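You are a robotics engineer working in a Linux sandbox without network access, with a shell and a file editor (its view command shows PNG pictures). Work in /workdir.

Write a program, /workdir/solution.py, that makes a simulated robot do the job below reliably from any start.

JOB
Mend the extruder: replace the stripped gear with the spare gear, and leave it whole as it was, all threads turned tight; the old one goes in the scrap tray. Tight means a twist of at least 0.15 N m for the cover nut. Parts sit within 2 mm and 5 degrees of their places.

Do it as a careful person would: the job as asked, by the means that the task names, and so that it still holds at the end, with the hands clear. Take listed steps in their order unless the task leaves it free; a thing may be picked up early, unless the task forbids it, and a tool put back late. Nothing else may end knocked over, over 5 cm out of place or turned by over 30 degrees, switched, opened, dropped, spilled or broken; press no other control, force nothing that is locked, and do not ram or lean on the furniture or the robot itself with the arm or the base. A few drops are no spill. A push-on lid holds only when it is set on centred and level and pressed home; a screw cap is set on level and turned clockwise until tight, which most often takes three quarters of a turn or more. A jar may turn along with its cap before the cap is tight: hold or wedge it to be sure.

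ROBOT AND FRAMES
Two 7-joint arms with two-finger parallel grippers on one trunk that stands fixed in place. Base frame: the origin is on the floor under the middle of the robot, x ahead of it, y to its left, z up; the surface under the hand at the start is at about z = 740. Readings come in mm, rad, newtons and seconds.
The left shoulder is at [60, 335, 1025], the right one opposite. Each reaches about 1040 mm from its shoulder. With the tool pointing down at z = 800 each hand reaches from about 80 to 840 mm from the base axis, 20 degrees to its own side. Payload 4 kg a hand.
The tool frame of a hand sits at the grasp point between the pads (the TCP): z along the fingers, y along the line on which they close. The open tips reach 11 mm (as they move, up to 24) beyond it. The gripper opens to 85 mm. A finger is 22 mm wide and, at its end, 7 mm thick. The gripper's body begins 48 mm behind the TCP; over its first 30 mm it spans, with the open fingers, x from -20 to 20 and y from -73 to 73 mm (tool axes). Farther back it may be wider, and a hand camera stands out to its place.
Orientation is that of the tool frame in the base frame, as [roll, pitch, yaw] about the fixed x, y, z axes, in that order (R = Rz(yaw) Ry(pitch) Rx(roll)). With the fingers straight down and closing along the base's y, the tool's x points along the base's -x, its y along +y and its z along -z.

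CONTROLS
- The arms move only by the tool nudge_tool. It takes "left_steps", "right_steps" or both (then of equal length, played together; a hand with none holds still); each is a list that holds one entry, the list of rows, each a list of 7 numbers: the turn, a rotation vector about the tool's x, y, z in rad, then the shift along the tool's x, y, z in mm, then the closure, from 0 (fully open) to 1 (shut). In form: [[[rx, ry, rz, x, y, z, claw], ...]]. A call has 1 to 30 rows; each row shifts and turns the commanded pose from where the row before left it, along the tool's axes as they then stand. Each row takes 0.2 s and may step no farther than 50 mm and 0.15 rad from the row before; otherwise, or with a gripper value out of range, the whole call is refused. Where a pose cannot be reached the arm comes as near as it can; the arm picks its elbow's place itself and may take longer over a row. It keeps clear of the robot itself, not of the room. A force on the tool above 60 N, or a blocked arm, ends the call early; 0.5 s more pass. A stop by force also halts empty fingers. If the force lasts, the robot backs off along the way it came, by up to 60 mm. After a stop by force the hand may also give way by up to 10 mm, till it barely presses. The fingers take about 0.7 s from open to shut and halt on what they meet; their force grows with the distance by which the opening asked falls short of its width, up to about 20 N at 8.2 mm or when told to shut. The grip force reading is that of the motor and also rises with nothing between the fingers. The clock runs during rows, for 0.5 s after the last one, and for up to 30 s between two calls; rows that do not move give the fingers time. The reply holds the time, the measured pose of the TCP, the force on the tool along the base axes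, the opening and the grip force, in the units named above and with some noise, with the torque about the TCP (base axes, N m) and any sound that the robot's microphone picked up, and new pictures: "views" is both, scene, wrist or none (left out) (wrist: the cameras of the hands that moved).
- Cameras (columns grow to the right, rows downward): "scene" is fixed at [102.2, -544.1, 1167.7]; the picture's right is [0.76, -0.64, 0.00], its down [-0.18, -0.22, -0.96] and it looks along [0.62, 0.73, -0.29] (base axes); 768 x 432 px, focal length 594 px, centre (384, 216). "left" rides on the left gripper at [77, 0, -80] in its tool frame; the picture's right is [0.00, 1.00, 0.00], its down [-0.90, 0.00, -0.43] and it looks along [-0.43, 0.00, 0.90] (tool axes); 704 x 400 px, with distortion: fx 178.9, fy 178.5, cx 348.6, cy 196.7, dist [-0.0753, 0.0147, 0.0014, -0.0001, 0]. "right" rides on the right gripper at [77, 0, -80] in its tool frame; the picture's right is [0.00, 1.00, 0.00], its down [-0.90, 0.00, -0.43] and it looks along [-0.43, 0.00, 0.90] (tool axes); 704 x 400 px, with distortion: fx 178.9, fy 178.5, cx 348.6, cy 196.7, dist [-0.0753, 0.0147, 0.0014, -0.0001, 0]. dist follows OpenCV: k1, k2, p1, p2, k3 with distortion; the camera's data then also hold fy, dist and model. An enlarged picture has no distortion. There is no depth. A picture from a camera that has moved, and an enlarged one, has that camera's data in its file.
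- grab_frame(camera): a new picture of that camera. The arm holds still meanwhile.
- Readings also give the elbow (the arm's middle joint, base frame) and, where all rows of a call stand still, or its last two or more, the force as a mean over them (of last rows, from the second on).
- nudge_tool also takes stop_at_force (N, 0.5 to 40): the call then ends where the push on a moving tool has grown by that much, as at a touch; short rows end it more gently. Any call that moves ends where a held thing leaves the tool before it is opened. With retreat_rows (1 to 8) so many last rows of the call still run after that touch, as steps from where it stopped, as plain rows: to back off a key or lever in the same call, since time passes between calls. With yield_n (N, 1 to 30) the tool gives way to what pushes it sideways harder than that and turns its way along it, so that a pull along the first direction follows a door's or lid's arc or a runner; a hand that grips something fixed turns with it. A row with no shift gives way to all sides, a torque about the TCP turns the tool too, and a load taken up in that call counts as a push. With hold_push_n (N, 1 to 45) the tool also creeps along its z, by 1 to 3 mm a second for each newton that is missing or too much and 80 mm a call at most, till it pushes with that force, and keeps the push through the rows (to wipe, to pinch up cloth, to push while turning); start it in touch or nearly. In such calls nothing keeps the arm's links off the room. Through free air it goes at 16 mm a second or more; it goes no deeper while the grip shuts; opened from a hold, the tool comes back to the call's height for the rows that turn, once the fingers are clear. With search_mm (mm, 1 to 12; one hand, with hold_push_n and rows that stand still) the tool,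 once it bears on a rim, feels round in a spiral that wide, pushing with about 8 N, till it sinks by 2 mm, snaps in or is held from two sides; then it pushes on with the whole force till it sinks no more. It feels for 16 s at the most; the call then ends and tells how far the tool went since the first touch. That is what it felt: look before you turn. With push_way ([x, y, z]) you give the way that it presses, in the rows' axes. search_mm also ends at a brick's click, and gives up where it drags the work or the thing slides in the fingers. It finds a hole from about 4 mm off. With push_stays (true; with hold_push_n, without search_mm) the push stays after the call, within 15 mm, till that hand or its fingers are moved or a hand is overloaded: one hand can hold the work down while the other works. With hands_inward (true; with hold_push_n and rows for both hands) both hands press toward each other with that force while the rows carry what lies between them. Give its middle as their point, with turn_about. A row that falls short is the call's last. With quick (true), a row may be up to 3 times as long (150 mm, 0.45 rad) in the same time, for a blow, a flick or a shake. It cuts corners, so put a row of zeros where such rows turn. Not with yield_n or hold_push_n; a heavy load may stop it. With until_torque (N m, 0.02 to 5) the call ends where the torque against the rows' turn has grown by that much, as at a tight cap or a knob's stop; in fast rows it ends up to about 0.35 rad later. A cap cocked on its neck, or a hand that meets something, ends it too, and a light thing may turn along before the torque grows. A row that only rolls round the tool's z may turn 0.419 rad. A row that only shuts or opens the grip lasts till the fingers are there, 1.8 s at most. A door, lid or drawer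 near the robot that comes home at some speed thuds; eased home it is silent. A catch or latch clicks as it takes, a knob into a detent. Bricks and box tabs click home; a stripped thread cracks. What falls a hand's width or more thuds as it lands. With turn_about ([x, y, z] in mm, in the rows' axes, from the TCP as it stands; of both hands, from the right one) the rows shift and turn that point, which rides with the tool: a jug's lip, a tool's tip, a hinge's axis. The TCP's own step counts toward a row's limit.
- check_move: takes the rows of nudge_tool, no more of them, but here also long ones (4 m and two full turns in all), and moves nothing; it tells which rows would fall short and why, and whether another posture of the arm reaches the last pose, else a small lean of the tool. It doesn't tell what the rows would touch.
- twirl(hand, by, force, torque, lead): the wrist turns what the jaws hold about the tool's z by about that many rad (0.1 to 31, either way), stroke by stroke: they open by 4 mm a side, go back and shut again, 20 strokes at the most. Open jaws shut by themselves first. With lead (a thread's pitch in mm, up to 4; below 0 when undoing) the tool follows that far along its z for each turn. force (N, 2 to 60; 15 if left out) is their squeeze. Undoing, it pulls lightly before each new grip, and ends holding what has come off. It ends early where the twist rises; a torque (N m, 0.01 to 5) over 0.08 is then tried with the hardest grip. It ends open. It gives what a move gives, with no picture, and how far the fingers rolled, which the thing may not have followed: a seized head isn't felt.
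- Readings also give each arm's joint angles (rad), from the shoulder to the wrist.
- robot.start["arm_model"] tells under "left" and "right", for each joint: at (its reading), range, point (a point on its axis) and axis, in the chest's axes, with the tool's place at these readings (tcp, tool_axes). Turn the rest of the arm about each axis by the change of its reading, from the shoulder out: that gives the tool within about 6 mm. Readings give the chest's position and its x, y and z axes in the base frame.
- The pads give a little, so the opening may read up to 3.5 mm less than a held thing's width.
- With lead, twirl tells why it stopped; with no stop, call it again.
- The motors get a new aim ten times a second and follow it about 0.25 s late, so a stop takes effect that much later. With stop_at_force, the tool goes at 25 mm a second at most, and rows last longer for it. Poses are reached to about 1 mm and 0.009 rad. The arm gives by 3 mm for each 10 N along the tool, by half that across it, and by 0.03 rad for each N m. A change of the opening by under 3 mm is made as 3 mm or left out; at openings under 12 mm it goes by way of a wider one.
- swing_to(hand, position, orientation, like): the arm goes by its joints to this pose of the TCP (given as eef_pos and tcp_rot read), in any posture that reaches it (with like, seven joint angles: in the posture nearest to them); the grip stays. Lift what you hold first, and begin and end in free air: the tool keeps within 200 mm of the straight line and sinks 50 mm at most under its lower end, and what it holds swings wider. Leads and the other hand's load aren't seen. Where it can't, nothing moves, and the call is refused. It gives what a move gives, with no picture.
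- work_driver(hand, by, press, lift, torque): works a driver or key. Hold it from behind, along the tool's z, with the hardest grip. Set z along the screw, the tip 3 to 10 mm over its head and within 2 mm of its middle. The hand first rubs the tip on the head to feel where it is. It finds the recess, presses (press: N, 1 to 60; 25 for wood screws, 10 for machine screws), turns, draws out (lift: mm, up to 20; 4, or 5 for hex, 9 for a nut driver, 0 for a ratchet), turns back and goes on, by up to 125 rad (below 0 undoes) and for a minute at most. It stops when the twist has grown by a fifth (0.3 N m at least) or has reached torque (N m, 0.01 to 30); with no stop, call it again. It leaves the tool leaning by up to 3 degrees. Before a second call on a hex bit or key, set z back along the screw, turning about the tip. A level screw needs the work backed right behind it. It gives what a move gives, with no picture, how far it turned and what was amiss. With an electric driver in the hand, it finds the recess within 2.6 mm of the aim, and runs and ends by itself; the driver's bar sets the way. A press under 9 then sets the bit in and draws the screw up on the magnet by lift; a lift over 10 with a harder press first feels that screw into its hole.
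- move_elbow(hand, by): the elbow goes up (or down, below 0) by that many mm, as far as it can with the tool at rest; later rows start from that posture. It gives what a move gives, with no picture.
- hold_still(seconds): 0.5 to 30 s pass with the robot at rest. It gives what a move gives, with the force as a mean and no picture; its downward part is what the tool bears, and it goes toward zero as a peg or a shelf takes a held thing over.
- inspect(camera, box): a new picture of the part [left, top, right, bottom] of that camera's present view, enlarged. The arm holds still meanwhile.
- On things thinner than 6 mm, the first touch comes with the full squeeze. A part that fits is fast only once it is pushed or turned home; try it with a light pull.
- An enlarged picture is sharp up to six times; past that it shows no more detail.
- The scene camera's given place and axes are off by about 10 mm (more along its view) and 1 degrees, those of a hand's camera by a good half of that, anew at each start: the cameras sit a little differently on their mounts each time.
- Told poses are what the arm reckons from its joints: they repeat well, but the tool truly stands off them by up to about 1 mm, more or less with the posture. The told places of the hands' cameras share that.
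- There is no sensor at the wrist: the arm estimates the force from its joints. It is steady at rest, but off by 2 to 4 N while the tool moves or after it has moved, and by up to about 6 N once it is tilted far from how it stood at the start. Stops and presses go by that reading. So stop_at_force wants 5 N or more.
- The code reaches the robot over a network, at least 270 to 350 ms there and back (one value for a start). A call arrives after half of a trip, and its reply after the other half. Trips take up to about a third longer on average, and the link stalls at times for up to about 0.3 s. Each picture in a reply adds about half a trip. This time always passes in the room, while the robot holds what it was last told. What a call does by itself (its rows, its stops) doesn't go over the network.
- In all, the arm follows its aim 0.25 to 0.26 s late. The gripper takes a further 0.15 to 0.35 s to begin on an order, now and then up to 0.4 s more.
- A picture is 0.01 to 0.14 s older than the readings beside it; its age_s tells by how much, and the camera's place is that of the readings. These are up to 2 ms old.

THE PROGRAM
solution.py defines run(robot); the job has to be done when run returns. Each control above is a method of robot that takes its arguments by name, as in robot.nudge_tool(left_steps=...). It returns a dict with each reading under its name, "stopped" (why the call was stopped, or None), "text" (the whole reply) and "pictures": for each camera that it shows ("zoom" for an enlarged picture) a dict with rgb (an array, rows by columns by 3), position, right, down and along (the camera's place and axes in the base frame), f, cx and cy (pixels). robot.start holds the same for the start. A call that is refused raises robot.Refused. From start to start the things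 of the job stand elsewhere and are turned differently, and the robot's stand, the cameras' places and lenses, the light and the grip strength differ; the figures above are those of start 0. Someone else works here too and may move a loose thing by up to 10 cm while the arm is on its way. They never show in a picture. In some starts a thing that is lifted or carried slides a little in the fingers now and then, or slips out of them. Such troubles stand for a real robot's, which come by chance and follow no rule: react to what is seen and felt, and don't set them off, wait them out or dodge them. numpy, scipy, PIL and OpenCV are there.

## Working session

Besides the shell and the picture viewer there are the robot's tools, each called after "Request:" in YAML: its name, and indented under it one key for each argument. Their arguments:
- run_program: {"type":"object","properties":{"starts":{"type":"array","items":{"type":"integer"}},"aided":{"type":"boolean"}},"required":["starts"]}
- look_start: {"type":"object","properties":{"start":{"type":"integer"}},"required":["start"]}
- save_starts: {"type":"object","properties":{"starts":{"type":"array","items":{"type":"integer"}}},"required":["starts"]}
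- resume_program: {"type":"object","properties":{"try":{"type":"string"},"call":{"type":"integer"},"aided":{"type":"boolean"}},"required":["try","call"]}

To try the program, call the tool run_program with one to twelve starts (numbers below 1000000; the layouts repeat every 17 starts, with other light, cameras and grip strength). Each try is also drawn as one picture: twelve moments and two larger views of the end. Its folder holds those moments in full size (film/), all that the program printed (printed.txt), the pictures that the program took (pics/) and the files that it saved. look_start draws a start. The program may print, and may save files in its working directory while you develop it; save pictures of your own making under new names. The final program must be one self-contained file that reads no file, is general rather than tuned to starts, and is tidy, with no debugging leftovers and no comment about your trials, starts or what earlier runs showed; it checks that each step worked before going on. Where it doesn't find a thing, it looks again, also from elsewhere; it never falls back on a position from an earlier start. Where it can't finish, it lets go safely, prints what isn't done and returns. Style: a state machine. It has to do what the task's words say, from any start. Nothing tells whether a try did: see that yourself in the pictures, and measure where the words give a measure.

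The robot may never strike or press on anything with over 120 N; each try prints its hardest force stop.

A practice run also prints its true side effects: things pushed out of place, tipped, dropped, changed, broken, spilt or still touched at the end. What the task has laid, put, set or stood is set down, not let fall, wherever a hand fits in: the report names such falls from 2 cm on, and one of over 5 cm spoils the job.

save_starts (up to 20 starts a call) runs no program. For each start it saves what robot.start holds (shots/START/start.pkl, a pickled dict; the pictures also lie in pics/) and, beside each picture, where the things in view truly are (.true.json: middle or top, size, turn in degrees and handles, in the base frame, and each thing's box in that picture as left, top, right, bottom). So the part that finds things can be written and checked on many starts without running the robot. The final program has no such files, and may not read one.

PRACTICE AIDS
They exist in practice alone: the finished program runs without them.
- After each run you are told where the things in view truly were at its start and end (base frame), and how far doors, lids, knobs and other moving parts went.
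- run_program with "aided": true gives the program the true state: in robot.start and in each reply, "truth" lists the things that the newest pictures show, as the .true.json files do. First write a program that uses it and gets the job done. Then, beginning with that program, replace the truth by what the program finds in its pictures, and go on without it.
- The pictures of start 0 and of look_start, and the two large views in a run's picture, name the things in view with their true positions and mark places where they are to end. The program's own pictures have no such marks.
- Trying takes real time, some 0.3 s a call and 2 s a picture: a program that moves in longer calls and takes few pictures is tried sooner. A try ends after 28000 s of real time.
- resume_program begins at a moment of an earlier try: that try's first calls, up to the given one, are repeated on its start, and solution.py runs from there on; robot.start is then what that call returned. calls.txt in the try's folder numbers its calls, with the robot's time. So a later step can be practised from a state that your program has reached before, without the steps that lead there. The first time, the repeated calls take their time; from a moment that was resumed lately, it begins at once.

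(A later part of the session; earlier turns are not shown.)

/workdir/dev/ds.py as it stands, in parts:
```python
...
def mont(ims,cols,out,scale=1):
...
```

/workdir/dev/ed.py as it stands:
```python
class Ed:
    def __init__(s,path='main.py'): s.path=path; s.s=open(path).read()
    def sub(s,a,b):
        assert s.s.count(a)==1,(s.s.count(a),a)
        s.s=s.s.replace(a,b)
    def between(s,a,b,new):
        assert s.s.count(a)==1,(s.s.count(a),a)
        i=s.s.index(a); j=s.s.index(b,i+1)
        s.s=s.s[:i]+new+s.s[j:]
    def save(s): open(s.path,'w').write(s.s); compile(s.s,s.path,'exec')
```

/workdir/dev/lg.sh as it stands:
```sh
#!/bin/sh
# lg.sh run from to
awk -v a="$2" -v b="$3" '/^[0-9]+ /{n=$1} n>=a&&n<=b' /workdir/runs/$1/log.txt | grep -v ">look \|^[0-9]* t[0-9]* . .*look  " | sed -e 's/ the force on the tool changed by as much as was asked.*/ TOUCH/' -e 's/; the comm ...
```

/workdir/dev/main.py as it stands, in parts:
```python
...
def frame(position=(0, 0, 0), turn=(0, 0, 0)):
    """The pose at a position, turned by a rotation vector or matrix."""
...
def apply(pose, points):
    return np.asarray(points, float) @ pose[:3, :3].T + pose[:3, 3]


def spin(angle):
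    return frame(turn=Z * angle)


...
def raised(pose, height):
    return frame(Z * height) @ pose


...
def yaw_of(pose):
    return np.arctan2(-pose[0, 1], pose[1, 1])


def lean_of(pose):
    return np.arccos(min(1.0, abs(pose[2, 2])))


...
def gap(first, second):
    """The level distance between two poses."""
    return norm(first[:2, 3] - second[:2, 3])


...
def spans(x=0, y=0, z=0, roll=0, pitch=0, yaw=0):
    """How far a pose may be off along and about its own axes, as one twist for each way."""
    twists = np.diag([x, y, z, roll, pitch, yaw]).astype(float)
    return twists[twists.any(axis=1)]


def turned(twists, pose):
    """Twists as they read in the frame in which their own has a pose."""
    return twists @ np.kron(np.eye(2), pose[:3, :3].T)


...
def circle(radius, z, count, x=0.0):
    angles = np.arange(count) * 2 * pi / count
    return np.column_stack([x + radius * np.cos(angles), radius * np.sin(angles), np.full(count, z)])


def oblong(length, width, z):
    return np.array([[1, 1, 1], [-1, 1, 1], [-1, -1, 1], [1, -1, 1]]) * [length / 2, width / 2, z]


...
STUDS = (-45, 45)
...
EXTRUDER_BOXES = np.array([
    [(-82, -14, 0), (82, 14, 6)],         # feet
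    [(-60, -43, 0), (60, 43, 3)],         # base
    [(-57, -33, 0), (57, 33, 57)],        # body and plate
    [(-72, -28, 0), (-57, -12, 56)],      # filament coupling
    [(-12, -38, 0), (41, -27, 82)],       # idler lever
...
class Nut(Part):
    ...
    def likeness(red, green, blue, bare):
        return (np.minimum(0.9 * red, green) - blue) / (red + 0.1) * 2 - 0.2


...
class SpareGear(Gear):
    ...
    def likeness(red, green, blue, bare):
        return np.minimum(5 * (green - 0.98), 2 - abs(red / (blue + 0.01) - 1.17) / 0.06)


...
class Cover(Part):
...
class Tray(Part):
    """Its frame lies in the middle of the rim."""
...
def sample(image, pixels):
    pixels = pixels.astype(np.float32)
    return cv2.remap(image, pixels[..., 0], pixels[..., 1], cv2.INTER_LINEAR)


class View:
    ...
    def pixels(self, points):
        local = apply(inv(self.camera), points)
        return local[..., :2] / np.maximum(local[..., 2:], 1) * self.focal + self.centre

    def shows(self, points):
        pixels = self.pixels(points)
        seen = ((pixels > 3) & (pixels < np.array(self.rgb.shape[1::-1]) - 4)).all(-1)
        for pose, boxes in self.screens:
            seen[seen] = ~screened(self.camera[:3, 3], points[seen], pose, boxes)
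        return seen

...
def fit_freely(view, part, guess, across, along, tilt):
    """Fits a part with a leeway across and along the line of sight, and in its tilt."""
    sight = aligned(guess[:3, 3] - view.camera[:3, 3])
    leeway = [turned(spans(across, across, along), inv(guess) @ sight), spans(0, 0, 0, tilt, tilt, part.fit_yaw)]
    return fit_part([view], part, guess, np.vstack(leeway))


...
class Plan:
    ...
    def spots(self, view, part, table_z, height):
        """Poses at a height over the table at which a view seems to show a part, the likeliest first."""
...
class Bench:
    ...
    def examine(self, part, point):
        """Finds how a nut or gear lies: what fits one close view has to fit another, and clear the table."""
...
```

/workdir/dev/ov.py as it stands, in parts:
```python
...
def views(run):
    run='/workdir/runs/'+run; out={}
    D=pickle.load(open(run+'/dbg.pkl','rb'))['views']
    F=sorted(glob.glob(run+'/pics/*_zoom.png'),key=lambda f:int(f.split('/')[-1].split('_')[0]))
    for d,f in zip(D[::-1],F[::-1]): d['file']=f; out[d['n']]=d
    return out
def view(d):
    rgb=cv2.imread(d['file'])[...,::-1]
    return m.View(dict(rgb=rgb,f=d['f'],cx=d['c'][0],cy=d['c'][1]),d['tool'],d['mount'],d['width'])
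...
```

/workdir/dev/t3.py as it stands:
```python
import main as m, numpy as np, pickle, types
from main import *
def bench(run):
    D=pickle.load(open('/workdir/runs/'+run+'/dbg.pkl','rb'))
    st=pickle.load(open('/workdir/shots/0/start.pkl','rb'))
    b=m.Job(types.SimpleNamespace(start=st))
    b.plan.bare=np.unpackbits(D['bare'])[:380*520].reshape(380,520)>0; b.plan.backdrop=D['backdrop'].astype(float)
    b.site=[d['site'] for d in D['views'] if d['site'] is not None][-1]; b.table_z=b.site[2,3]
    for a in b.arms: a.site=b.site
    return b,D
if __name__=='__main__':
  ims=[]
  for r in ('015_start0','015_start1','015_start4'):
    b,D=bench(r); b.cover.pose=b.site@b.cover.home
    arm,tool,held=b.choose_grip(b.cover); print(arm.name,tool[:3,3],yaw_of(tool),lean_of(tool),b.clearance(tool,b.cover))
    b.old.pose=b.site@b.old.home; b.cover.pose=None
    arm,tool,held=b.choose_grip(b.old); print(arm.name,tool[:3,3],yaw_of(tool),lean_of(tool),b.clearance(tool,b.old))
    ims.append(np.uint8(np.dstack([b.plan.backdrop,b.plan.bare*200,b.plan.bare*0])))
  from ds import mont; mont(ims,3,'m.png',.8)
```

```bash
cd /workdir/dev; ./lg.sh 021_start3 117 212 170 | grep -v "TRUTH \(cover nut\|scrap\|spare\|strip\)" | grep -v "travel>\|stand_by" | head -60; echo; ./lg.sh 021_start6 222 252 170 | grep -v "TRUTH \(extr\|scrap\|spare\|strip\)"
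```

```text
117 t587 r take>grasp>shut  [681.0,-76.8,845.1] y-1.57 F [-0.8,-0.8,0.2] T 0.22 w 31.9 42.6  
120 t592 r take>lift>feel f14 [680.4,-76.2,871.7] y-1.57 F [-0.8,-0.6,-2.6] T 0.02 w 31.9 41.9  
121 t593 r take>lift>rise>move  [680.4,-76.3,883.5] y-1.57 F [-0.8,-0.3,-2.1] T 0.05 w 31.9 41.6  
!!! SETBACK the cover slipped out of the fingers
124 t597 r rise>move  [461.6,-132.9,883.8] y-1.57 F [0.0,-0.3,-1.7] T 0.09 w 0.0 23.8  
=== RECOVER after call 124
      TRUTH extruder cover [462.0,-132.0,745.0] yaw -90.0 tilt 0
   127 SPOTS cover [[284,-200],[848,328],[616,128],[630,-74],[568,-166]]
   129 FIT measure cover q0.15 [ 279.4 -202.9  744.6] y89.9 l0.0 moved [-4.6 -2.9 -0. ] err [-182.6  -70.9   -0.4] tyaw -90.0 ttilt 0.0
   129 FIT measure cover q0.18 [ 279.5 -201.9  744.7] y-90.1 l0.0 moved [-4.5 -1.9  0. ] err [-182.5  -69.9   -0.3] tyaw -90.0 ttilt 0.0
   131 FIT measure cover q0.15 [849.3 331.6 744.7] y-0.4 l0.0 moved [1.3 3.6 0.1] err [387.3 463.6  -0.3] tyaw -90.0 ttilt 0.0
   131 FIT measure cover q0.21 [854.7 331.4 744.8] y179.6 l0.0 moved [6.7 3.4 0.2] err [392.7 463.4  -0.2] tyaw -90.0 ttilt 0.0
   133 FIT measure cover q0.14 [619.6 124.8 744.6] y79.6 l0.0 moved [ 3.6 -3.2 -0. ] err [157.6 256.8  -0.4] tyaw -90.0 ttilt 0.0
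   133 FIT measure cover q0.12 [621.3 135.1 744.6] y-82.7 l0.0 moved [ 5.3  7.1 -0. ] err [159.3 267.1  -0.4] tyaw -90.0 ttilt 0.0
   135 FIT measure cover q0.22 [634.  -80.8 744.7] y89.9 l0.0 moved [ 4.  -6.8  0. ] err [172.   51.2  -0.3] tyaw -90.0 ttilt 0.0
   135 FIT measure cover q0.23 [639.9 -81.1 744.7] y-97.5 l0.0 moved [ 9.9 -7.1  0.1] err [177.9  50.9  -0.3] tyaw -90.0 ttilt 0.0
   137 FIT measure cover q0.11 [ 579.5 -152.4  744.6] y88.1 l0.0 moved [11.5 13.6  0. ] err [117.5 -20.4  -0.4] tyaw -90.0 ttilt 0.0
   137 FIT measure cover q0.08 [ 576.1 -151.8  744.6] y-87.4 l0.0 moved [ 8.1 14.2 -0. ] err [114.1 -19.8  -0.4] tyaw -90.0 ttilt 0.0
   141 SPOTS cover [[288,154],[244,-140],[242,66],[770,-270],[630,-74]]
   143 FIT measure cover q0.25 [287.5 156.1 745.1] y90.1 l0.0 moved [-0.5  2.1  0.5] err [-174.5  288.1    0.1] tyaw -90.0 ttilt 0.0
   143 FIT measure cover q0.27 [287.4 143.4 745.1] y-89.9 l0.0 moved [ -0.6 -10.6   0.4] err [-174.6  275.4    0.1] tyaw -90.0 ttilt 0.0
   145 FIT measure cover q0.32 [ 246.5 -139.1  744.3] y90.1 l0.0 moved [ 2.5  0.9 -0.3] err [-215.5   -7.1   -0.7] tyaw -90.0 ttilt 0.0
   145 FIT measure cover q0.31 [ 246.5 -139.1  744.3] y-89.9 l0.0 moved [ 2.5  0.9 -0.3] err [-215.5   -7.1   -0.7] tyaw -90.0 ttilt 0.0
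   147 FIT measure cover q0.25 [246.1  67.  744.2] y90.0 l0.0 moved [ 4.1  1.  -0.5] err [-215.9  199.    -0.8] tyaw -90.0 ttilt 0.0
   147 FIT measure cover q0.27 [246.2  67.8 744.2] y-90.0 l0.0 moved [ 4.2  1.8 -0.4] err [-215.8  199.8   -0.8] tyaw -90.0 ttilt 0.0
   149 FIT measure cover q0.19 [ 785.7 -271.7  744.7] y148.4 l0.0 moved [15.7 -1.7  0.1] err [ 323.7 -139.7   -0.3] tyaw -90.0 ttilt 0.0
   149 FIT measure cover q0.15 [ 787.  -271.   744.9] y-27.0 l0.0 moved [17.  -1.   0.3] err [ 325.  -139.    -0.1] tyaw -90.0 ttilt 0.0
   151 FIT measure cover q0.18 [637.8 -72.1 744.6] y90.1 l0.0 moved [ 7.8  1.9 -0. ] err [175.8  59.9  -0.4] tyaw -90.0 ttilt 0.0
   151 FIT measure cover q0.21 [637.8 -74.5 744.5] y-89.8 l0.0 moved [ 7.8 -0.5 -0.1] err [175.8  57.5  -0.5] tyaw -90.0 ttilt 0.0
   155 SPOTS cover [[630,-84],[284,-244],[780,334],[616,136],[614,-422]]
   157 FIT measure cover q0.13 [642.7 -90.6 744.6] y90.4 l0.0 moved [12.7 -6.6  0. ] err [180.7  41.4  -0.4] tyaw -90.0 ttilt 0.0
   157 FIT measure cover q0.16 [642.8 -80.3 744.7] y-99.3 l0.0 moved [12.8  3.7  0.1] err [180.8  51.7  -0.3] tyaw -90.0 ttilt 0.0
   159 FIT measure cover q0.16 [ 279.5 -235.9  744.6] y90.0 l0.0 moved [-4.5  8.1 -0. ] err [-182.5 -103.9   -0.4] tyaw -90.0 ttilt 0.0
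   159 FIT measure cover q0.16 [ 279.5 -236.   744.6] y-90.0 l0.0 moved [-4.5  8.   0. ] err [-182.5 -104.    -0.4] tyaw -90.0 ttilt 0.0
   161 FIT measure cover q0.15 [780.3 335.1 744.7] y-0.3 l0.0 moved [0.3 1.1 0. ] err [318.3 467.1  -0.3] tyaw -90.0 ttilt 0.0
   161 FIT measure cover q0.14 [768.9 335.3 744.6] y179.7 l0.0 moved [-11.1   1.3  -0. ] err [306.9 467.3  -0.4] tyaw -90.0 ttilt 0.0
   163 FIT measure cover q0.13 [629.8 129.5 744.6] y98.9 l0.0 moved [13.8 -6.5 -0.1] err [167.8 261.5  -0.4] tyaw -90.0 ttilt 0.0
   163 FIT measure cover q0.15 [621.9 144.9 744.8] y-81.6 l0.0 moved [5.9 8.9 0.1] err [159.9 276.9  -0.2] tyaw -90.0 ttilt 0.0
   165 FIT measure cover q0.13 [ 624.7 -410.6  744.7] y81.0 l0.0 moved [10.7 11.4  0. ] err [ 162.7 -278.6   -0.3] tyaw -90.0 ttilt 0.0
   165 FIT measure cover q0.13 [ 625.1 -427.8  744.7] y-81.5 l0.0 moved [11.1 -5.8  0.1] err [ 163.1 -295.8   -0.3] tyaw -90.0 ttilt 0.0
   169 SPOTS cover [[630,-84],[614,146],[840,136],[272,136],[688,382]]
   171 FIT measure cover q0.19 [644.3 -72.4 744.5] y78.5 l0.0 moved [14.3 11.6 -0.1] err [182.3  59.6  -0.5] tyaw -90.0 ttilt 0.0
   171 FIT measure cover q0.15 [641.6 -72.  744.6] y-98.1 l0.0 moved [11.6 12.  -0.1] err [179.6  60.   -0.4] tyaw -90.0 ttilt 0.0
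   173 FIT measure cover q0.12 [621.4 134.4 744.7] y80.7 l0.0 moved [  7.4 -11.6   0. ] err [159.4 266.4  -0.3] tyaw -90.0 ttilt 0.0
   173 FIT measure cover q0.10 [621.4 145.1 744.7] y-82.0 l0.0 moved [ 7.4 -0.9  0. ] err [159.4 277.1  -0.3] tyaw -90.0 ttilt 0.0
   175 FIT measure cover q0.13 [850.5 144.2 744.7] y108.2 l0.0 moved [10.5  8.2  0.1] err [388.5 276.2  -0.3] tyaw -90.0 ttilt 0.0
   175 FIT measure cover q0.13 [845.1 141.4 744.4] y-64.1 l0.0 moved [ 5.1  5.4 -0.2] err [383.1 273.4  -0.6] tyaw -90.0 ttilt 0.0
   177 FIT measure cover q0.07 [278.6 124.7 744.6] y100.6 l0.0 moved [  6.6 -11.3  -0. ] err [-183.4  256.7   -0.4] tyaw -90.0 ttilt 0.0
   177 FIT measure cover q0.10 [286.  135.8 744.7] y-75.8 l0.0 moved [14.  -0.2  0. ] err [-176.   267.8   -0.3] tyaw -90.0 ttilt 0.0
   179 FIT measure cover q0.20 [686.1 395.  744.7] y89.9 l0.0 moved [-1.9 13.   0.1] err [224.1 527.   -0.3] tyaw -90.0 ttilt 0.0
   179 FIT measure cover q0.21 [680.4 383.6 744.6] y-90.2 l0.0 moved [-7.6  1.6 -0.1] err [218.4 515.6  -0.4] tyaw -90.0 ttilt 0.0
   182 SPOTS cover [[716,342],[768,-182],[882,-478],[864,116],[750,430]]
   184 FIT measure cover q0.21 [714.9 356.1 744.6] y0.1 l0.0 moved [-1.1 14.1 -0. ] err [252.9 488.1  -0.4] tyaw -90.0 ttilt 0.0
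   184 FIT measure cover q0.27 [714.3 351.3 745.1] y179.9 l0.0 moved [-1.7  9.3  0.5] err [252.3 483.3   0.1] tyaw -90.0 ttilt 0.0
   186 FIT measure cover q0.14 [ 777.8 -191.8  744.7] y72.3 l0.0 moved [ 9.8 -9.8  0.1] err [315.8 -59.8  -0.3] tyaw -90.0 ttilt 0.0
   186 FIT measure cover q0.13 [ 778.3 -190.5  744.7] y-107.7 l0.0 moved [10.3 -8.5  0.1] err [316.3 -58.5  -0.3] tyaw -90.0 ttilt 0.0
   188 FIT measure cover q0.30 [ 894.  -489.2  744.8] y89.6 l0.0 moved [ 12.  -11.2   0.2] err [ 432.  -357.2   -0.2] tyaw -90.0 ttilt 0.0
   188 FIT measure cover q0.23 [ 890.3 -480.2  744.7] y-82.7 l0.0 moved [ 8.3 -2.2  0. ] err [ 428.3 -348.2   -0.3] tyaw -90.0 ttilt 0.0
   190 FIT measure cover q0.03 [862.9 100.  744.6] y23.9 l0.0 moved [ -1.1 -16.   -0. ] err [400.9 232.   -0.4] tyaw -90.0 ttilt 0.0
   190 FIT measure cover q0.09 [878.  119.5 744.7] y-154.6 l0.0 moved [14.   3.5  0.1] err [416.  251.5  -0.3] tyaw -90.0 ttilt 0.0

222 t723 r put_home>take>reach_for>open  [630.1,-26.6,884.7] y-1.57 F [0.6,-0.1,-0.2] T 0.06 w 37.9 0.1  
223 t725 r put_home>take>reach_for>travel>move  [513.5,-71.9,885.8] y-0.52 F [3.0,-0.3,-0.4] T -0.03 w 37.9 0.0  
   225 FIT measure cover nut q0.83 [514.9 -72.2 750.1] y-29.9 l0.0 moved [ 0.9 -0.2 -0.1] err [-0.1 -0.2  0.6] tyaw -91.0 ttilt 0.0
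226 t728 r put_home>take>reach_for>move  [514.6,-72.9,801.6] y-0.51 F [0.9,-0.6,1.0] T 0.2 w 37.9 0.1  
   228 FIT measure cover nut q0.88 [514.9 -72.1 750. ] y-29.9 l0.0 moved [ 0.1  0.  -0.1] err [-0.1 -0.1  0.5] tyaw -91.0 ttilt 0.0
229 t732 r put_home>take>reach_for>lower>move  [515.4,-71.4,792.8] y-0.53 F [0.5,-0.5,1.4] T 0.04 w 37.9 0.0  
230 t732 r put_home>take>reach_for>lower>move  [514.5,-72.3,789.2] y-0.53 F [1.4,0.1,2.1] T 0.0 w 37.9 0.0  
231 t735 r put_home>take>reach_for>lower>feel f6 [514.9,-72.1,769.8] y-0.52 F [1.3,-0.6,2.4] T -0.03 w 37.9 0.1  
232 t736 r put_home>take>reach_for>lower>feel f6 [515.6,-71.8,766.5] y-0.52 F [2.2,-0.3,1.2] T 0.07 w 37.9 0.0  
233 t738 r put_home>take>grasp>shut  [515.6,-71.7,766.8] y-0.52 F [2.2,-0.3,1.1] T 0.05 w 0.0 24.3  
234 t739 r put_home>take>grasp>open  [515.6,-71.7,766.8] y-0.52 F [2.2,-0.4,1.2] T 0.06 w 37.9 0.1  
!!! SETBACK the fingers did not close on the cover nut
235 t741 r rise>move  [515.1,-72.0,884.6] y-0.52 F [1.2,-0.3,-0.5] T 0.07 w 37.9 0.2  
=== RECOVER after call 235
236 t742 r find_again>search>travel>move  [544.9,-72.2,940.5] y-0.30 F [0.3,0.2,-0.1] T 0.03 w 37.9 0.1  
      TRUTH cover nut [433.0,-91.0,747.0] yaw -109.0 tilt 0
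   238 SPOTS cover nut [[514,18],[432,-92],[668,-390],[612,-340]]
   240 FIT anyhow cover nut q0.84 [431.7 -93.5 745.4] y1.0 l12.7 moved [-0.  -0.1 -0.4] err [-1.3 -2.5 -4.1] tyaw -109.0 ttilt 0.0
241 t750 r find_again>search>spot_anyhow>examine>close_views>travel>move  [431.6,-94.3,885.8] y-0.30 F [0.9,-0.5,0.4] T -0.05 w 37.9 0.1  
242 t751 r find_again>search>spot_anyhow>examine>close_views>travel>move  [432.0,-92.6,824.6] y-0.29 F [0.7,0.2,0.6] T 0.03 w 37.9 0.0  
245 t754 r find_again>search>spot_anyhow>examine>close_views>travel>rise>move  [431.9,-92.1,885.2] y-0.29 F [0.7,-0.9,-1.4] T -0.01 w 37.9 0.1  
246 t756 r find_again>search>spot_anyhow>examine>close_views>travel>wind_to>roll  [431.8,-91.8,885.0] y-1.91 F [0.6,-1.1,-1.8] T 0.06 w 37.9 0.0  
247 t757 r find_again>search>spot_anyhow>examine>close_views>travel>move  [432.3,-94.6,884.5] y-1.90 F [-0.2,-0.2,-0.9] T 0.08 w 37.9 0.0  
248 t758 r find_again>search>spot_anyhow>examine>close_views>travel>move  [431.9,-93.0,825.2] y-1.90 F [0.3,-1.6,1.7] T -0.05 w 37.9 0.1  
   244 FIT anyhow cover nut q0.73 [433.6 -91.8 748.5] y-35.1 l0.6 moved [ 0.1  0.  -0.3] err [ 0.6 -0.8 -1. ] tyaw -109.0 ttilt 0.0
   250 FIT anyhow cover nut q0.73 [432.3 -92.2 748.6] y-117.0 l0.3 moved [-0.  -0.2 -0.4] err [-0.7 -1.2 -0.9] tyaw -109.0 ttilt 0.0
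   EXAMINE cover nut True [432.3 -92.2 748.6] y-117.0 l0.3 up 1.00
=== STATE screw_on after call 250
251 t764 r put_home>take>reach_for>rise>move  [431.8,-93.3,884.6] y-1.90 F [-0.5,-0.6,-0.3] T 0.09 w 37.9 0.1  
252 t765 r put_home>take>reach_for>open  [431.7,-93.3,884.3] y-1.90 F [-0.6,-0.7,0.1] T 0.11 w 37.9 0.0  
```

```bash
cd /workdir/dev; ./lg.sh 021_start8 117 135 170 | grep -v "TRUTH \(cover nut\|scrap\|spare\|strip\)" ; echo ...; ./lg.sh 021_start8 290 300 170 | grep -v "TRUTH \(cover nut\|scrap\|spare\|strip\)"; echo ...;  ./lg.sh 021_start8 372 408 170 | grep -v "TRUTH \(cover nut\|scrap\|spare\|strip\)"; echo ...; ./lg.sh 021_start8 495 518 170 | grep -v "TRUTH \(extr\|scrap\|spare\|strip\)"
```

```text
117 t572 r take>reach_for>lower>feel f6 [630.9,-26.5,847.9] y-1.57 F [-0.8,1.1,2.3] T 0.01 w 40.7 0.0  
118 t573 r take>reach_for>lower>feel f6 [630.7,-26.5,845.9] y-1.56 F [-0.8,-0.4,1.9] T -0.03 w 40.7 0.0  
119 t574 r take>grasp>shut  [630.9,-26.5,846.2] y-1.57 F [-0.6,-0.4,2.2] T -0.03 w 31.8 20.5  
122 t578 r take>lift>feel f14 [630.7,-26.7,868.0] y-1.57 F [-1.0,0.2,1.2] T 0.17 w 0.0 13.0 stopped in row 8 (right hand): the held thing left the tool
!!! SETBACK the cover slipped out of the fingers
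123 t579 r rise>move  [630.6,-26.8,884.0] y-1.57 F [-0.5,1.2,0.9] T 0.04 w 0.0 13.8  
=== RECOVER after call 123
124 t582 r find_again>travel>move  [631.2,-26.2,885.1] y-0.30 F [-1.6,1.2,1.4] T 0.04 w 0.0 13.2  
   126 FIT fit_freely cover q0.48 [629.2 -26.5 827. ] y94.9 l1.5 moved [-1.6 -0.5 -0.6] err [-1.8 -0.5  2. ] tyaw -90.0 ttilt 0.0
   126 FIT fit_freely cover q0.36 [625.7 -23.6 837.8] y84.9 l1.1 moved [-5.1  2.3  2.2] err [-5.3  2.4 12.8] tyaw -90.0 ttilt 0.0
   126 FIT fit_freely cover q0.23 [630.4 -23.8 841.7] y100.8 l0.9 moved [-0.4  2.1 -2. ] err [-0.6  2.2 16.7] tyaw -90.0 ttilt 0.0
127 t586 r find_again>search>travel>move  [660.1,-25.4,940.5] y-0.30 F [-1.1,0.9,0.6] T -0.02 w 0.0 13.3  
   129 SPOTS cover [[580,-34],[858,386],[590,96],[682,-432],[684,-336]]
   131 FIT measure cover q0.12 [588.3 -27.9 745.6] y90.1 l0.0 moved [8.3 6.1 0. ] err [-42.7  -1.9 -79.4] tyaw -90.0 ttilt 0.0
   131 FIT measure cover q0.11 [588.3 -27.9 745.7] y-89.8 l0.0 moved [8.3 6.1 0.1] err [-42.7  -1.9 -79.3] tyaw -90.0 ttilt 0.0
   133 FIT measure cover q0.18 [857.9 387.6 745.6] y0.1 l0.0 moved [-0.1  1.6 -0. ] err [226.9 413.6 -79.4] tyaw -90.0 ttilt 0.0
   133 FIT measure cover q0.18 [857.9 387.6 745.6] y-179.9 l0.0 moved [-0.1  1.6 -0. ] err [226.9 413.6 -79.4] tyaw -90.0 ttilt 0.0
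   135 FIT measure cover q0.17 [593.7 103.8 745.7] y107.7 l0.0 moved [3.7 7.8 0.1] err [-37.3 129.8 -79.3] tyaw -90.0 ttilt 0.0
   135 FIT measure cover q0.17 [599.2 102.4 745.6] y-69.0 l0.0 moved [9.2 6.4 0. ] err [-31.8 128.4 -79.4] tyaw -90.0 ttilt 0.0
   137 FIT measure cover q0.33 [ 670.6 -439.9  745.7] y86.1 l0.0 moved [-11.4  -7.9   0.1] err [  39.6 -413.9  -79.3] tyaw -90.0 ttilt 0.0
   137 FIT measure cover q0.29 [ 668.6 -421.8  745.6] y-90.9 l0.0 moved [-13.4  10.2  -0. ] err [  37.6 -395.8  -79.4] tyaw -90.0 ttilt 0.0
   139 FIT measure cover q0.20 [ 674.6 -351.7  745.8] y90.9 l0.0 moved [ -9.4 -15.7   0.2] err [  43.6 -325.7  -79.2] tyaw -90.0 ttilt 0.0
   139 FIT measure cover q0.19 [ 679.2 -346.2  745.6] y-70.2 l0.0 moved [ -4.8 -10.2  -0. ] err [  48.2 -320.2  -79.4] tyaw -90.0 ttilt 0.0
...
294 t815 l find_again>travel>move  [631.0,-26.6,884.5] y0.30 F [-0.2,1.4,0.3] T -0.22 w 24.8 0.0  
   296 FIT fit_freely cover q0.55 [633.2 -25.9 825.2] y86.2 l0.7 moved [ 1.  -0.2 -1.9] err [2.2 0.1 0.2] tyaw -90.0 ttilt 0.0
   296 FIT fit_freely cover q0.55 [633.2 -25.9 825.2] y86.4 l0.9 moved [ 1.  -0.1 -9.8] err [2.2 0.1 0.2] tyaw -90.0 ttilt 0.0
   296 FIT fit_freely cover q0.26 [631.6 -22.1 842.3] y86.0 l2.3 moved [-0.6  3.7 -0.8] err [ 0.6  3.9 17.3] tyaw -90.0 ttilt 0.0
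=== STATE lift_cover after call 296
297 t819 l take>reach_for>open  [630.8,-26.5,884.7] y0.30 F [-1.6,0.6,-0.1] T -0.28 w 40.7 0.0  
298 t822 l take>reach_for>travel>move  [632.5,-21.9,884.8] y1.58 F [-3.4,1.6,0.5] T -0.09 w 40.7 0.2  
   300 FIT measure cover q0.64 [631.7 -25.8 825.7] y89.7 l0.0 moved [-0.5 -0.   0.6] err [0.7 0.2 0.7] tyaw -90.0 ttilt 0.0
...
373 t927 l put_home>take>reach_for>rise>move  [630.1,-38.0,884.7] y0.85 F [-1.1,-0.3,-2.4] T -0.32 w 28.1 0.0  
374 t928 l put_home>take>reach_for>open  [630.3,-38.2,884.2] y0.85 F [-1.2,1.2,-0.6] T -0.33 w 40.7 0.1  
375 t930 l put_home>take>reach_for>travel>move  [402.1,-52.5,884.7] y1.57 F [-1.3,1.4,-0.3] T -0.17 w 40.7 0.0  
   377 FIT measure cover q0.96 [402.6 -53.8 745.6] y90.2 l0.0 moved [ 0.6  0.2 -0. ] err [1.6 0.2 0.6] tyaw -90.0 ttilt 0.0
   377 FIT measure cover q0.63 [402.6 -53.8 745.6] y-89.8 l0.0 moved [0.6 0.2 0. ] err [1.6 0.2 0.6] tyaw -90.0 ttilt 0.0
378 t934 l put_home>take>reach_for>move  [402.0,-54.3,800.8] y1.58 F [0.1,-0.7,0.0] T -0.09 w 40.7 0.0  
   380 FIT measure cover q0.76 [402.5 -53.7 745.5] y90.3 l0.0 moved [-0.1  0.1 -0. ] err [1.5 0.3 0.5] tyaw -90.0 ttilt 0.0
   380 FIT measure cover q0.63 [402.5 -53.7 745.6] y-89.7 l0.0 moved [-0.1  0.1 -0. ] err [1.5 0.3 0.6] tyaw -90.0 ttilt 0.0
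381 t938 l put_home>take>reach_for>lower>move  [402.6,-54.0,790.9] y1.58 F [-1.9,-0.5,0.5] T -0.17 w 40.7 0.0  
382 t938 l put_home>take>reach_for>lower>move  [402.5,-53.0,788.4] y1.58 F [-1.4,-0.2,1.0] T -0.19 w 40.7 0.1  
383 t941 l put_home>take>reach_for>lower>feel f6 [402.3,-53.9,768.6] y1.57 F [-0.9,1.4,-0.7] T -0.15 w 40.7 0.2  
384 t942 l put_home>take>reach_for>lower>feel f6 [402.7,-53.7,764.7] y1.58 F [-1.5,1.2,-0.2] T -0.1 w 40.7 0.0  
385 t944 l put_home>take>grasp>shut  [402.6,-53.6,764.6] y1.58 F [-1.6,1.2,-0.2] T -0.09 w 31.8 20.5  
386 t945 l put_home>take>lift>feel f14 [402.5,-53.7,770.6] y1.58 F [-0.5,0.7,-1.2] T -0.25 w 31.8 20.9  
387 t946 l put_home>take>lift>rise>move  [403.0,-53.4,885.4] y1.58 F [-1.3,-0.3,-1.0] T -0.16 w 31.8 20.8  
!!! SETBACK the cover cannot be put in place with this grip
388 t948 l park>travel>move  [419.0,126.7,883.0] y1.58 F [-0.2,-0.3,-0.3] T -0.23 w 31.8 21.0  
389 t950 l park>travel>move  [419.8,126.1,779.0] y1.57 F [-1.3,0.1,-0.3] T -0.23 w 31.8 20.4  
390 t953 l park>set_down>feel f6 [420.8,125.8,764.4] y1.57 F [-0.4,-0.5,1.5] T -0.2 w 31.8 21.5 stopped in row 7 (left hand): TOUCH
391 t954 l park>set_down>release>open  [420.9,125.9,764.4] y1.57 F [-0.2,-0.4,1.2] T -0.25 w 41.1 0.1  
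392 t956 l park>set_down>release>move  [420.6,125.3,794.5] y1.57 F [-2.5,1.3,0.2] T -0.11 w 41.1 0.1  
      TRUTH extruder cover [420.0,125.0,745.0] yaw -90.0 tilt 0
   394 FIT measure cover q0.75 [420.9 125.7 745.7] y89.8 l0.0 moved [ 0.9 -0.3  0.1] err [0.9 0.7 0.7] tyaw -90.0 ttilt 0.0
   394 FIT measure cover q0.62 [420.9 125.7 745.7] y-90.2 l0.0 moved [ 0.9 -0.3  0.1] err [0.9 0.7 0.7] tyaw -90.0 ttilt 0.0
395 t959 l rise>move  [420.0,125.9,884.9] y1.57 F [-1.5,-0.4,-1.7] T -0.14 w 41.1 0.0  
=== STATE fit_cover after call 395
396 t960 l put_home>take>reach_for>open  [420.0,125.8,884.9] y1.57 F [-1.6,-0.4,-1.4] T -0.22 w 41.1 0.0  
397 t961 l put_home>take>reach_for>travel>move  [420.0,126.0,884.9] y1.58 F [-1.6,0.6,-1.6] T -0.22 w 41.1 0.2  
   399 FIT measure cover q0.86 [421.1 125.4 745.4] y89.8 l0.0 moved [ 1.1 -0.6 -0.2] err [1.1 0.4 0.4] tyaw -90.0 ttilt 0.0
   399 FIT measure cover q0.63 [421.1 125.4 745.4] y-90.2 l0.0 moved [ 1.1 -0.6 -0.2] err [1.1 0.4 0.4] tyaw -90.0 ttilt 0.0
400 t965 l put_home>take>reach_for>move  [421.1,125.4,800.3] y1.57 F [-1.9,-0.3,0.0] T -0.24 w 41.1 0.1  
   402 FIT measure cover q0.75 [421.2 125.6 745.4] y89.9 l0.0 moved [ 0.   0.2 -0.1] err [1.2 0.6 0.4] tyaw -90.0 ttilt 0.0
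   402 FIT measure cover q0.62 [421.2 125.6 745.4] y-90.1 l0.0 moved [ 0.   0.2 -0.1] err [1.2 0.6 0.4] tyaw -90.0 ttilt 0.0
403 t969 l put_home>take>reach_for>lower>move  [421.1,125.5,791.0] y1.57 F [-0.4,0.9,0.0] T -0.2 w 41.1 0.1  
404 t970 l put_home>take>reach_for>lower>move  [421.8,125.5,788.0] y1.57 F [-0.7,-0.1,0.1] T -0.15 w 41.1 0.1  
405 t972 l put_home>take>reach_for>lower>feel f6 [421.0,125.8,767.8] y1.57 F [-0.6,0.7,-0.1] T -0.24 w 41.1 0.1  
406 t973 l put_home>take>reach_for>lower>feel f6 [421.1,125.7,765.2] y1.57 F [-1.1,1.5,0.0] T -0.18 w 41.1 0.0  
407 t974 l put_home>take>grasp>shut  [421.0,125.7,765.2] y1.57 F [-0.8,0.4,0.1] T -0.14 w 31.8 20.8  
408 t976 l put_home>take>lift>feel f14 [420.8,125.5,770.9] y1.57 F [-1.2,0.3,-1.1] T -0.27 w 31.8 20.5  
...
495 t1257 r rise>move  [631.0,-70.2,884.5] y-1.50 F [-1.7,-0.3,1.7] T -0.09 w 32.9 0.0  
=== STATE screw_on after call 495
496 t1258 r put_home>take>reach_for>open  [631.0,-70.4,884.3] y-1.50 F [-0.6,0.4,1.7] T 0.01 w 38.9 0.0  
497 t1261 r put_home>take>reach_for>travel>move  [513.8,17.6,884.5] y-0.53 F [-0.9,1.6,1.7] T -0.06 w 38.9 0.1  
   499 FIT measure cover nut q0.84 [514.3  18.1 749.8] y-29.9 l0.0 moved [ 0.3  0.1 -0.3] err [0.3 0.1 0.3] tyaw -90.0 ttilt 0.0
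500 t1264 r put_home>take>reach_for>move  [514.5,18.8,801.5] y-0.52 F [-0.4,0.4,2.7] T 0.03 w 38.9 0.0  
      TRUTH cover nut [516.0,-52.0,747.0] yaw -91.0 tilt 0
   502 FIT measure cover nut q0.00 [515.2  17.8 749.8] y-29.9 l0.0 moved [ 0.8 -0.2  0. ] err [-0.8 69.8  0.3] tyaw -91.0 ttilt 0.0
!!! SETBACK the cover nut is not where it was
503 t1268 r rise>move  [514.7,18.7,884.3] y-0.52 F [-0.5,0.7,2.7] T -0.06 w 38.9 0.0  
=== RECOVER after call 503
504 t1269 r find_again>search>travel>move  [543.7,18.0,940.5] y-0.30 F [-0.8,0.3,0.8] T -0.03 w 38.9 0.1  
   506 SPOTS cover nut [[516,-52],[666,-390],[610,-342]]
   508 FIT anyhow cover nut q0.79 [520.  -59.6 731.2] y-0.6 l21.1 moved [ 0.3 -0.1 -0.5] err [  4.   -7.6 -18.3] tyaw -91.0 ttilt 0.0
509 t1276 r find_again>search>spot_anyhow>examine>close_views>travel>move  [520.0,-59.4,884.4] y-0.30 F [-0.9,-0.1,3.2] T -0.04 w 38.9 0.0  
510 t1278 r find_again>search>spot_anyhow>examine>close_views>travel>move  [519.5,-59.1,811.1] y-0.30 F [-1.3,-0.2,2.5] T -0.04 w 38.9 0.0  
513 t1281 r find_again>search>spot_anyhow>examine>close_views>travel>rise>move  [520.0,-58.7,884.4] y-0.30 F [-1.8,-0.5,1.9] T -0.13 w 38.9 0.1  
514 t1283 r find_again>search>spot_anyhow>examine>close_views>travel>wind_to>roll  [520.3,-58.8,884.7] y-1.91 F [-1.0,-0.5,1.6] T -0.01 w 38.9 0.1  
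515 t1284 r find_again>search>spot_anyhow>examine>close_views>travel>move  [519.6,-60.8,884.5] y-1.90 F [-0.7,-0.9,2.1] T -0.18 w 38.9 0.1  
516 t1286 r find_again>search>spot_anyhow>examine>close_views>travel>move  [520.2,-59.3,811.0] y-1.90 F [-0.3,0.8,1.5] T 0.2 w 38.9 0.1  
   512 FIT anyhow cover nut q0.75 [516.1 -52.5 749.6] y-1.3 l2.5 moved [ 0.7 -0.2 -1.2] err [ 0.1 -0.5  0.1] tyaw -91.0 ttilt 0.0
   518 FIT anyhow cover nut q0.73 [515.7 -52.9 749.1] y-141.7 l1.1 moved [-0.3 -0.8 -1.5] err [-0.3 -0.9 -0.4] tyaw -91.0 ttilt 0.0
   EXAMINE cover nut True [515.7 -52.8 749.3] y-1.3 l1.5 up 1.00
=== STATE screw_on after call 518
```

```bash
cd /workdir/dev; python3 ov.py x.7 021_start3 127 141 155 021_start8 126 296 300 2>&1 | tail -1; grep -h "fit_freely" ../runs/021_*/log.txt | awk '{k=$1; q=substr($0,index($0," q")+2,4); if(k!=p && p!="") print b; if(k!=p||q>m){m=q;b=$0}; p=k} END{print b}' | sed 's/moved.*err/err/' | cut -c1-130 | sort -k4,5 | head -40
```

```text
   236 FIT fit_freely cover nut q0.76 [631.2 -71.3 844.2] y90.0 l0.3 err [ 0.2 -0.3 -0.3] tyaw -89.0 ttilt 0.0
   237 FIT fit_freely cover nut q0.78 [ 581.  -121.5  844.2] y90.1 l0.3 err [-0.  -0.5 -0.3] tyaw -90.0 ttilt 0.0
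   242 FIT fit_freely cover nut q0.79 [681.5 -70.7 845.1] y90.0 l0.6 err [0.5 0.3 0.6] tyaw -90.0 ttilt 0.0
   276 FIT fit_freely cover nut q0.80 [630.6 -71.9 844.3] y90.1 l0.3 err [-0.4 -0.9 -0.2] tyaw -111.0 ttilt 0.0
   300 FIT fit_freely cover nut q0.75 [631.1  18.7 844.4] y90.0 l0.7 err [ 0.1 -0.3 -0.1] tyaw -90.0 ttilt 0.0
   309 FIT fit_freely cover nut q0.76 [581.  -31.2 844. ] y90.1 l0.6 err [ 0.  -0.2 -0.5] tyaw -88.0 ttilt 0.0
   315 FIT fit_freely cover nut q0.75 [681.4  19.6 843.6] y90.0 l0.6 err [ 0.4  0.6 -0.9] tyaw 88.0 ttilt 0.0
   321 FIT fit_freely cover nut q0.76 [ 681.  -122.1  842.9] y90.0 l0.5 err [ 0.  -1.1 -1.6] tyaw -89.0 ttilt 0.0
   348 FIT fit_freely cover nut q0.80 [630.6  18.6 845.3] y90.1 l0.5 err [-0.4 -0.4  0.8] tyaw -90.0 ttilt 0.0
   385 FIT fit_freely cover nut q0.75 [680.3 -32.1 842.8] y90.0 l0.4 err [-0.7 -1.1 -1.7] tyaw -89.0 ttilt 0.0
   448 FIT fit_freely cover nut q0.74 [630.8 -71.5 844.4] y90.1 l0.6 err [-0.2 -0.5 -0.1] tyaw -89.0 ttilt 0.0
   544 FIT fit_freely cover nut q0.76 [630.8  18.9 844.9] y90.1 l0.4 err [-0.2 -0.1  0.4] tyaw -89.0 ttilt 0.0
   126 FIT fit_freely cover q0.48 [629.2 -26.5 827. ] y94.9 l1.5 err [-1.8 -0.5  2. ] tyaw -90.0 ttilt 0.0
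   296 FIT fit_freely cover q0.55 [633.2 -25.9 825.2] y86.2 l0.7 err [2.2 0.1 0.2] tyaw -90.0 ttilt 0.0
   210 FIT fit_freely cover q0.71 [631.6 -25.4 826.5] y89.9 l0.3 err [-0.4  0.6  1.5] tyaw -90.0 ttilt 0.0
   421 FIT fit_freely cover q0.71 [632.1 -26.1 826. ] y89.9 l0.2 err [1.1 0.9 1. ] tyaw -90.0 ttilt 0.0
   295 FIT fit_freely cover q0.75 [680.6 -76.3 825.8] y90.0 l1.0 err [-0.4 -0.3  0.8] tyaw -90.0 ttilt 0.0
   211 FIT fit_freely cover q0.77 [580.1 -75.4 826.2] y90.2 l0.6 err [-0.9  0.6  1.2] tyaw -90.0 ttilt 0.0
   220 FIT fit_freely cover q0.77 [630.4 -26.6 826.5] y89.8 l0.5 err [-0.6 -0.6  1.5] tyaw -90.0 ttilt 0.0
   216 FIT fit_freely cover q0.80 [681.6 -24.9 827.3] y90.1 l0.2 err [-0.4  1.1  2.3] tyaw -90.0 ttilt 0.0
   183 FIT fit_freely spare gear q0.85 [631.  -36.4 809.1] y95.8 l0.1 err [-0.  -0.4  1.1] tyaw -24.0 ttilt 0.0
   183 FIT fit_freely spare gear q0.87 [580.8 -86.2 808.4] y96.0 l0.1 err [-0.2 -0.2  0.4] tyaw 24.0 ttilt 0.0
   189 FIT fit_freely spare gear q0.86 [681.  -35.6 809.2] y95.8 l0.3 err [-0.   0.4  1.2] tyaw 144.0 ttilt 0.0
   193 FIT fit_freely spare gear q0.88 [630.8 -36.4 808.8] y84.6 l0.2 err [-0.2 -0.4  0.8] tyaw -168.0 ttilt 0.0
   268 FIT fit_freely spare gear q0.87 [680.1 -86.8 807.5] y95.8 l0.2 err [-0.9 -0.8 -0.5] tyaw -96.0 ttilt 0.0
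   372 FIT fit_freely spare gear q0.86 [632.1 -35.8 808.9] y84.4 l0.1 err [1.1 0.2 0.9] tyaw -12.0 ttilt 0.0
```

View /workdir/dev/m.png

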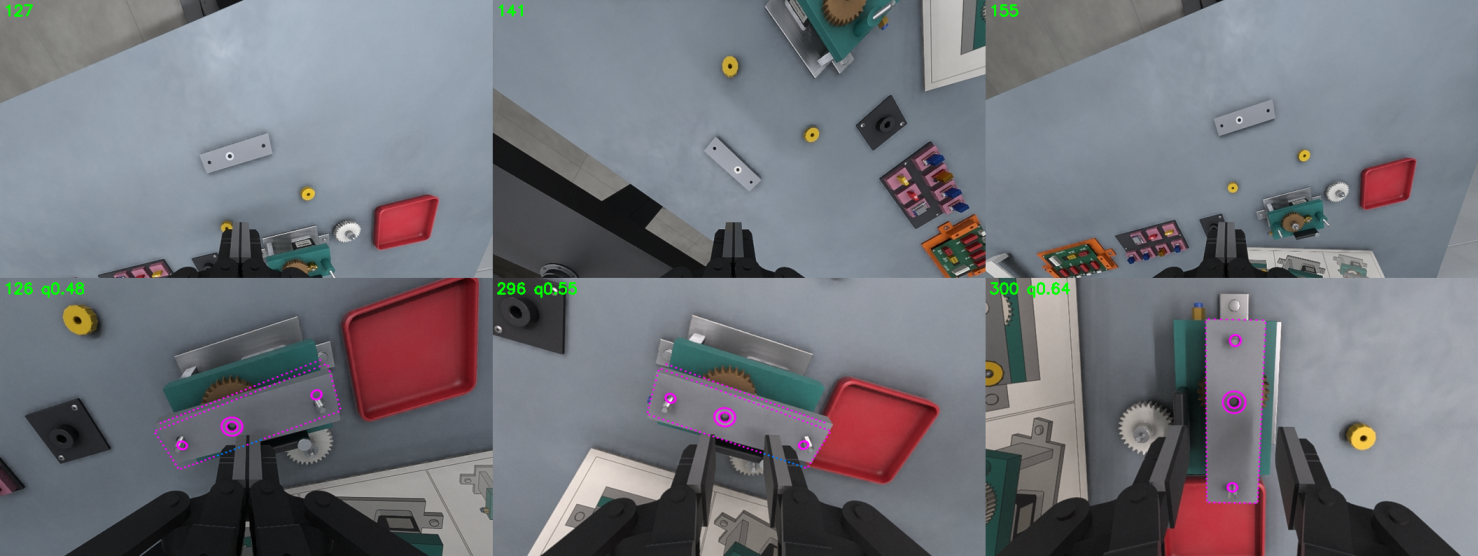

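```bash
cd /workdir/dev; python3 - <<'EOF'
from ed import Ed
e=Ed()
e.sub("[(-12, -38, 0), (41, -27, 82)]","[(-12, -38, 0), (41, -27, 80)]")
e.sub("""    @property
    def fallen(self):""",'''    @property
    def patches(self):
        """The areas whose colour gives it away from afar."""
        return [self.footprint]

    @property
    def fallen(self):''')
e.sub("""    body = np.vstack([oblong(112, 32, z) for z in (5, -5)])
""","""    body = np.vstack([oblong(112, 32, z) for z in (5, -5)])
    patches = [circle(2.5, 0, 8, x) for x in STUDS]
""")
e.sub("        return (1 - bare) * (abs(red - blue) < 0.35 * green) * (abs(green - 1.05) < 0.5)\n","        return (0.9 - np.maximum(red, green)) / 0.35\n")
e.s=e.s.replace("def likeness(red, green, blue, bare):","def likeness(red, green, blue):")
e.sub("part.likeness(*np.moveaxis(colours, -1, 0), bare)","part.likeness(*np.moveaxis(colours, -1, 0))")
e.sub("yaws = np.arange(0, part.symmetry - 0.01, pi / 18) if","yaws = np.arange(0, part.symmetry, 0.06) if")
e.sub("""            corners = apply(spin(yaw), part.footprint)[:, 1::-1] / self.CELL + size
            cv2.fillPoly(shape, [np.int32(np.rint(corners))], 1)
""","""            corners = [apply(spin(yaw), patch)[:, 1::-1] / self.CELL + size for patch in part.patches]
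            cv2.fillPoly(shape, [np.int32(np.rint(patch)) for patch in corners], 1)
""")
e.sub("""    leeway = [turned(spans(across, across, along), inv(guess) @ sight), spans(0, 0, 0, tilt, tilt, part.fit_yaw)]
""","""    leeway = [turned(spans(across, across, along), inv(guess) @ sight), spans(0, 0, 0, tilt, tilt, part.play)]
""")
e.sub("""        if part.fit_yaw:
            leeway = np.vstack([leeway, spans(yaw=part.fit_yaw if part.period < pi else 0.02)])
""","")
e.sub("turned(spans(z=8), inv(view.tool @ part.held))])","turned(spans(z=8), inv(view.tool @ part.held)), spans(yaw=part.play)])")
e.sub("    sway = 0.15 ","    play = 0.0           # the same when it is held or at home\n    sway = 0.15 ")
e.sub("    period, fit_yaw = pi / 15, pi / 28\n","    period, fit_yaw, play = pi / 15, pi / 28, pi / 28\n")
e.sub("    period, symmetry, fit_yaw = 2 * pi, pi, 0.15\n","    period, symmetry, fit_yaw, play = 2 * pi, pi, 0.15, 0.02\n")
e.sub("part.thread + 2.5)","part.thread + 4)")
e.sub("""                if fit.quality > 0.4 and self.examine(part, apply(fit.pose, Z * part.waist)):
""","""                point = apply(fit.pose, Z * part.waist)
                point += sight / sight[2] * max(0, self.table_z + 8 - point[2])
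                if fit.quality > 0.4 and self.examine(part, point):
""")
e.save()
EOF
cat > t10.py <<'EOF'
import main as m, numpy as np, glob, time
from main import *
from ov import views, view
from t3 import bench
c=Cover('c'); tr=Tray('t'); R={'c':[], 't':[]}
for run in sorted(r.split('/')[-1] for r in glob.glob('../runs/02[01]_*')):
    V=views(run); b,D=bench(run); k=0
    for n in sorted(V):
        d=V[n]
        if d['f']>300 or d['site'] is None or d['tool'][2,3]<900: continue
        v=view(d); v.screens.append((d['site'],EXTRUDER_BOXES))
        for part,name in ((c,'extruder cover'),(tr,'scrap tray')):
            ts=[t for t in d['truth'] if t['name']==name and 'centre' in t and t['centre'][2]<760]
            if not ts or part is tr and n>60: continue
            t=ts[0]; P=frame(t['centre'],Z*np.radians(t['yaw']))
            if not v.shows(apply(P,part.footprint*.9)).all(): continue
            S=b.plan.spots(v,part,b.table_z,part.stand); rank=[i for i,s in enumerate(S) if gap(s,P)<14]
            R[part.name].append('%s/%d'%(run[9:],n)+(':%d e%.0f y%.0f'%(rank[0],gap(S[rank[0]],P),(np.degrees(yaw_of(S[rank[0]]))-t['yaw']+45)%90-45) if rank else ':MISS d%.0f'%norm(v.camera[:3,3]-P[:3,3])))
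for k in R: print(k,' | '.join(R[k]))
V=views('021_start8'); b,D=bench('021_start8')
for n in (126,296):
    v=view(V[n]); home=V[n]['site']@b.cover.home
    f=max((fit_freely(v,b.cover,raised(home,h),3,5,.06) for h in (2,10,18)),key=lambda f:f.quality); print(n,f.quality,(f.pose-home)[:3,3],yaw_of(f.pose),lean_of(f.pose))
EOF
time python3 t10.py
```

```text
c 14/165:1 e1 y2 | 14/199:MISS d333 | 2/160:0 e3 y-2 | 2/194:0 e7 y12 | 2/229:0 e9 y-12 | 5/149:MISS d287 | 5/190:MISS d304 | 5/225:MISS d288 | 6/170:0 e2 y-2 | 6/212:MISS d434 | 3/127:2 e0 y-1 | 3/141:MISS d314 | 3/155:MISS d357 | 3/169:2 e8 y-11 | 3/210:1 e6 y-1
t 0/23:0 e2 y-1 | 0/30:0 e2 y-1 | 0/55:0 e4 y-1 | 10/26:0 e1 y-1 | 10/41:0 e2 y-1 | 11/23:0 e3 y3 | 11/38:0 e8 y3 | 13/23:0 e1 y-2 | 13/38:0 e5 y-2 | 14/23:0 e3 y3 | 15/23:0 e3 y3 | 15/55:0 e6 y0 | 2/23:0 e3 y3 | 2/52:0 e5 y0 | 2/55:0 e6 y0 | 3/23:0 e1 y3 | 3/55:0 e6 y0 | 5/23:0 e3 y3 | 5/55:0 e6 y0 | 6/23:0 e2 y0 | 6/38:0 e4 y0 | 7/24:0 e1 y3 | 9/23:0 e1 y3 | 9/55:0 e6 y0 | 1/23:0 e1 y5 | 1/30:0 e3 y2 | 1/52:0 e1 y5 | 1/55:0 e5 y2 | 3/23:0 e1 y3 | 3/55:0 e7 y0 | 4/23:0 e1 y5 | 6/23:0 e2 y0 | 6/38:0 e4 y0 | 8/23:0 e1 y1 | 8/54:0 e2 y1 | 8/57:0 e5 y1 | 9/23:0 e3 y3 | 9/55:0 e4 y0
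126 0.7940931506641186 [-0.2170273  -0.65155896  0.40154616] 1.5694271771575163 0.010788434329182755
296 0.7925144621956385 [-0.31792255 -0.25192263  0.86599112] 1.5695369364941552 0.012956502586890965
real	0m56.648s
user	1m6.925s
sys	0m3.817s
```

```bash
cd /workdir/dev; cat > t11.py <<'EOF'
import main as m, numpy as np, glob, cv2
from main import *
from ov import views, view
from ds import mont
L=[('020_start14',165),('020_start14',199),('020_start2',160),('020_start2',194),('020_start2',229),('020_start5',149),('020_start5',190),('020_start5',225),('020_start6',170),('020_start6',212),('021_start3',127),('021_start3',141),('021_start3',155),('021_start3',169),('021_start3',210)]
def load():
    for run,n in L:
        d=views(run)[n]; v=view(d); v.screens.append((d['site'],EXTRUDER_BOXES)); t=[t for t in d['truth'] if t['name']=='extruder cover'][0]
        yield run,n,v,d,frame(t['centre'],Z*np.radians(t['yaw']))
if __name__=='__main__':
    ims=[]
    for run,n,v,d,P in load():
        g=np.dstack([*np.meshgrid(np.arange(-80,80,.6),np.arange(-40,40,.6)),np.full((134,267),5)])
        ims.append(np.uint8(sample(v.rgb,v.pixels(apply(P,g)))))
    mont(ims,5,'m.png',1)
EOF
python3 t11.py
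```

```text
(no output)
```

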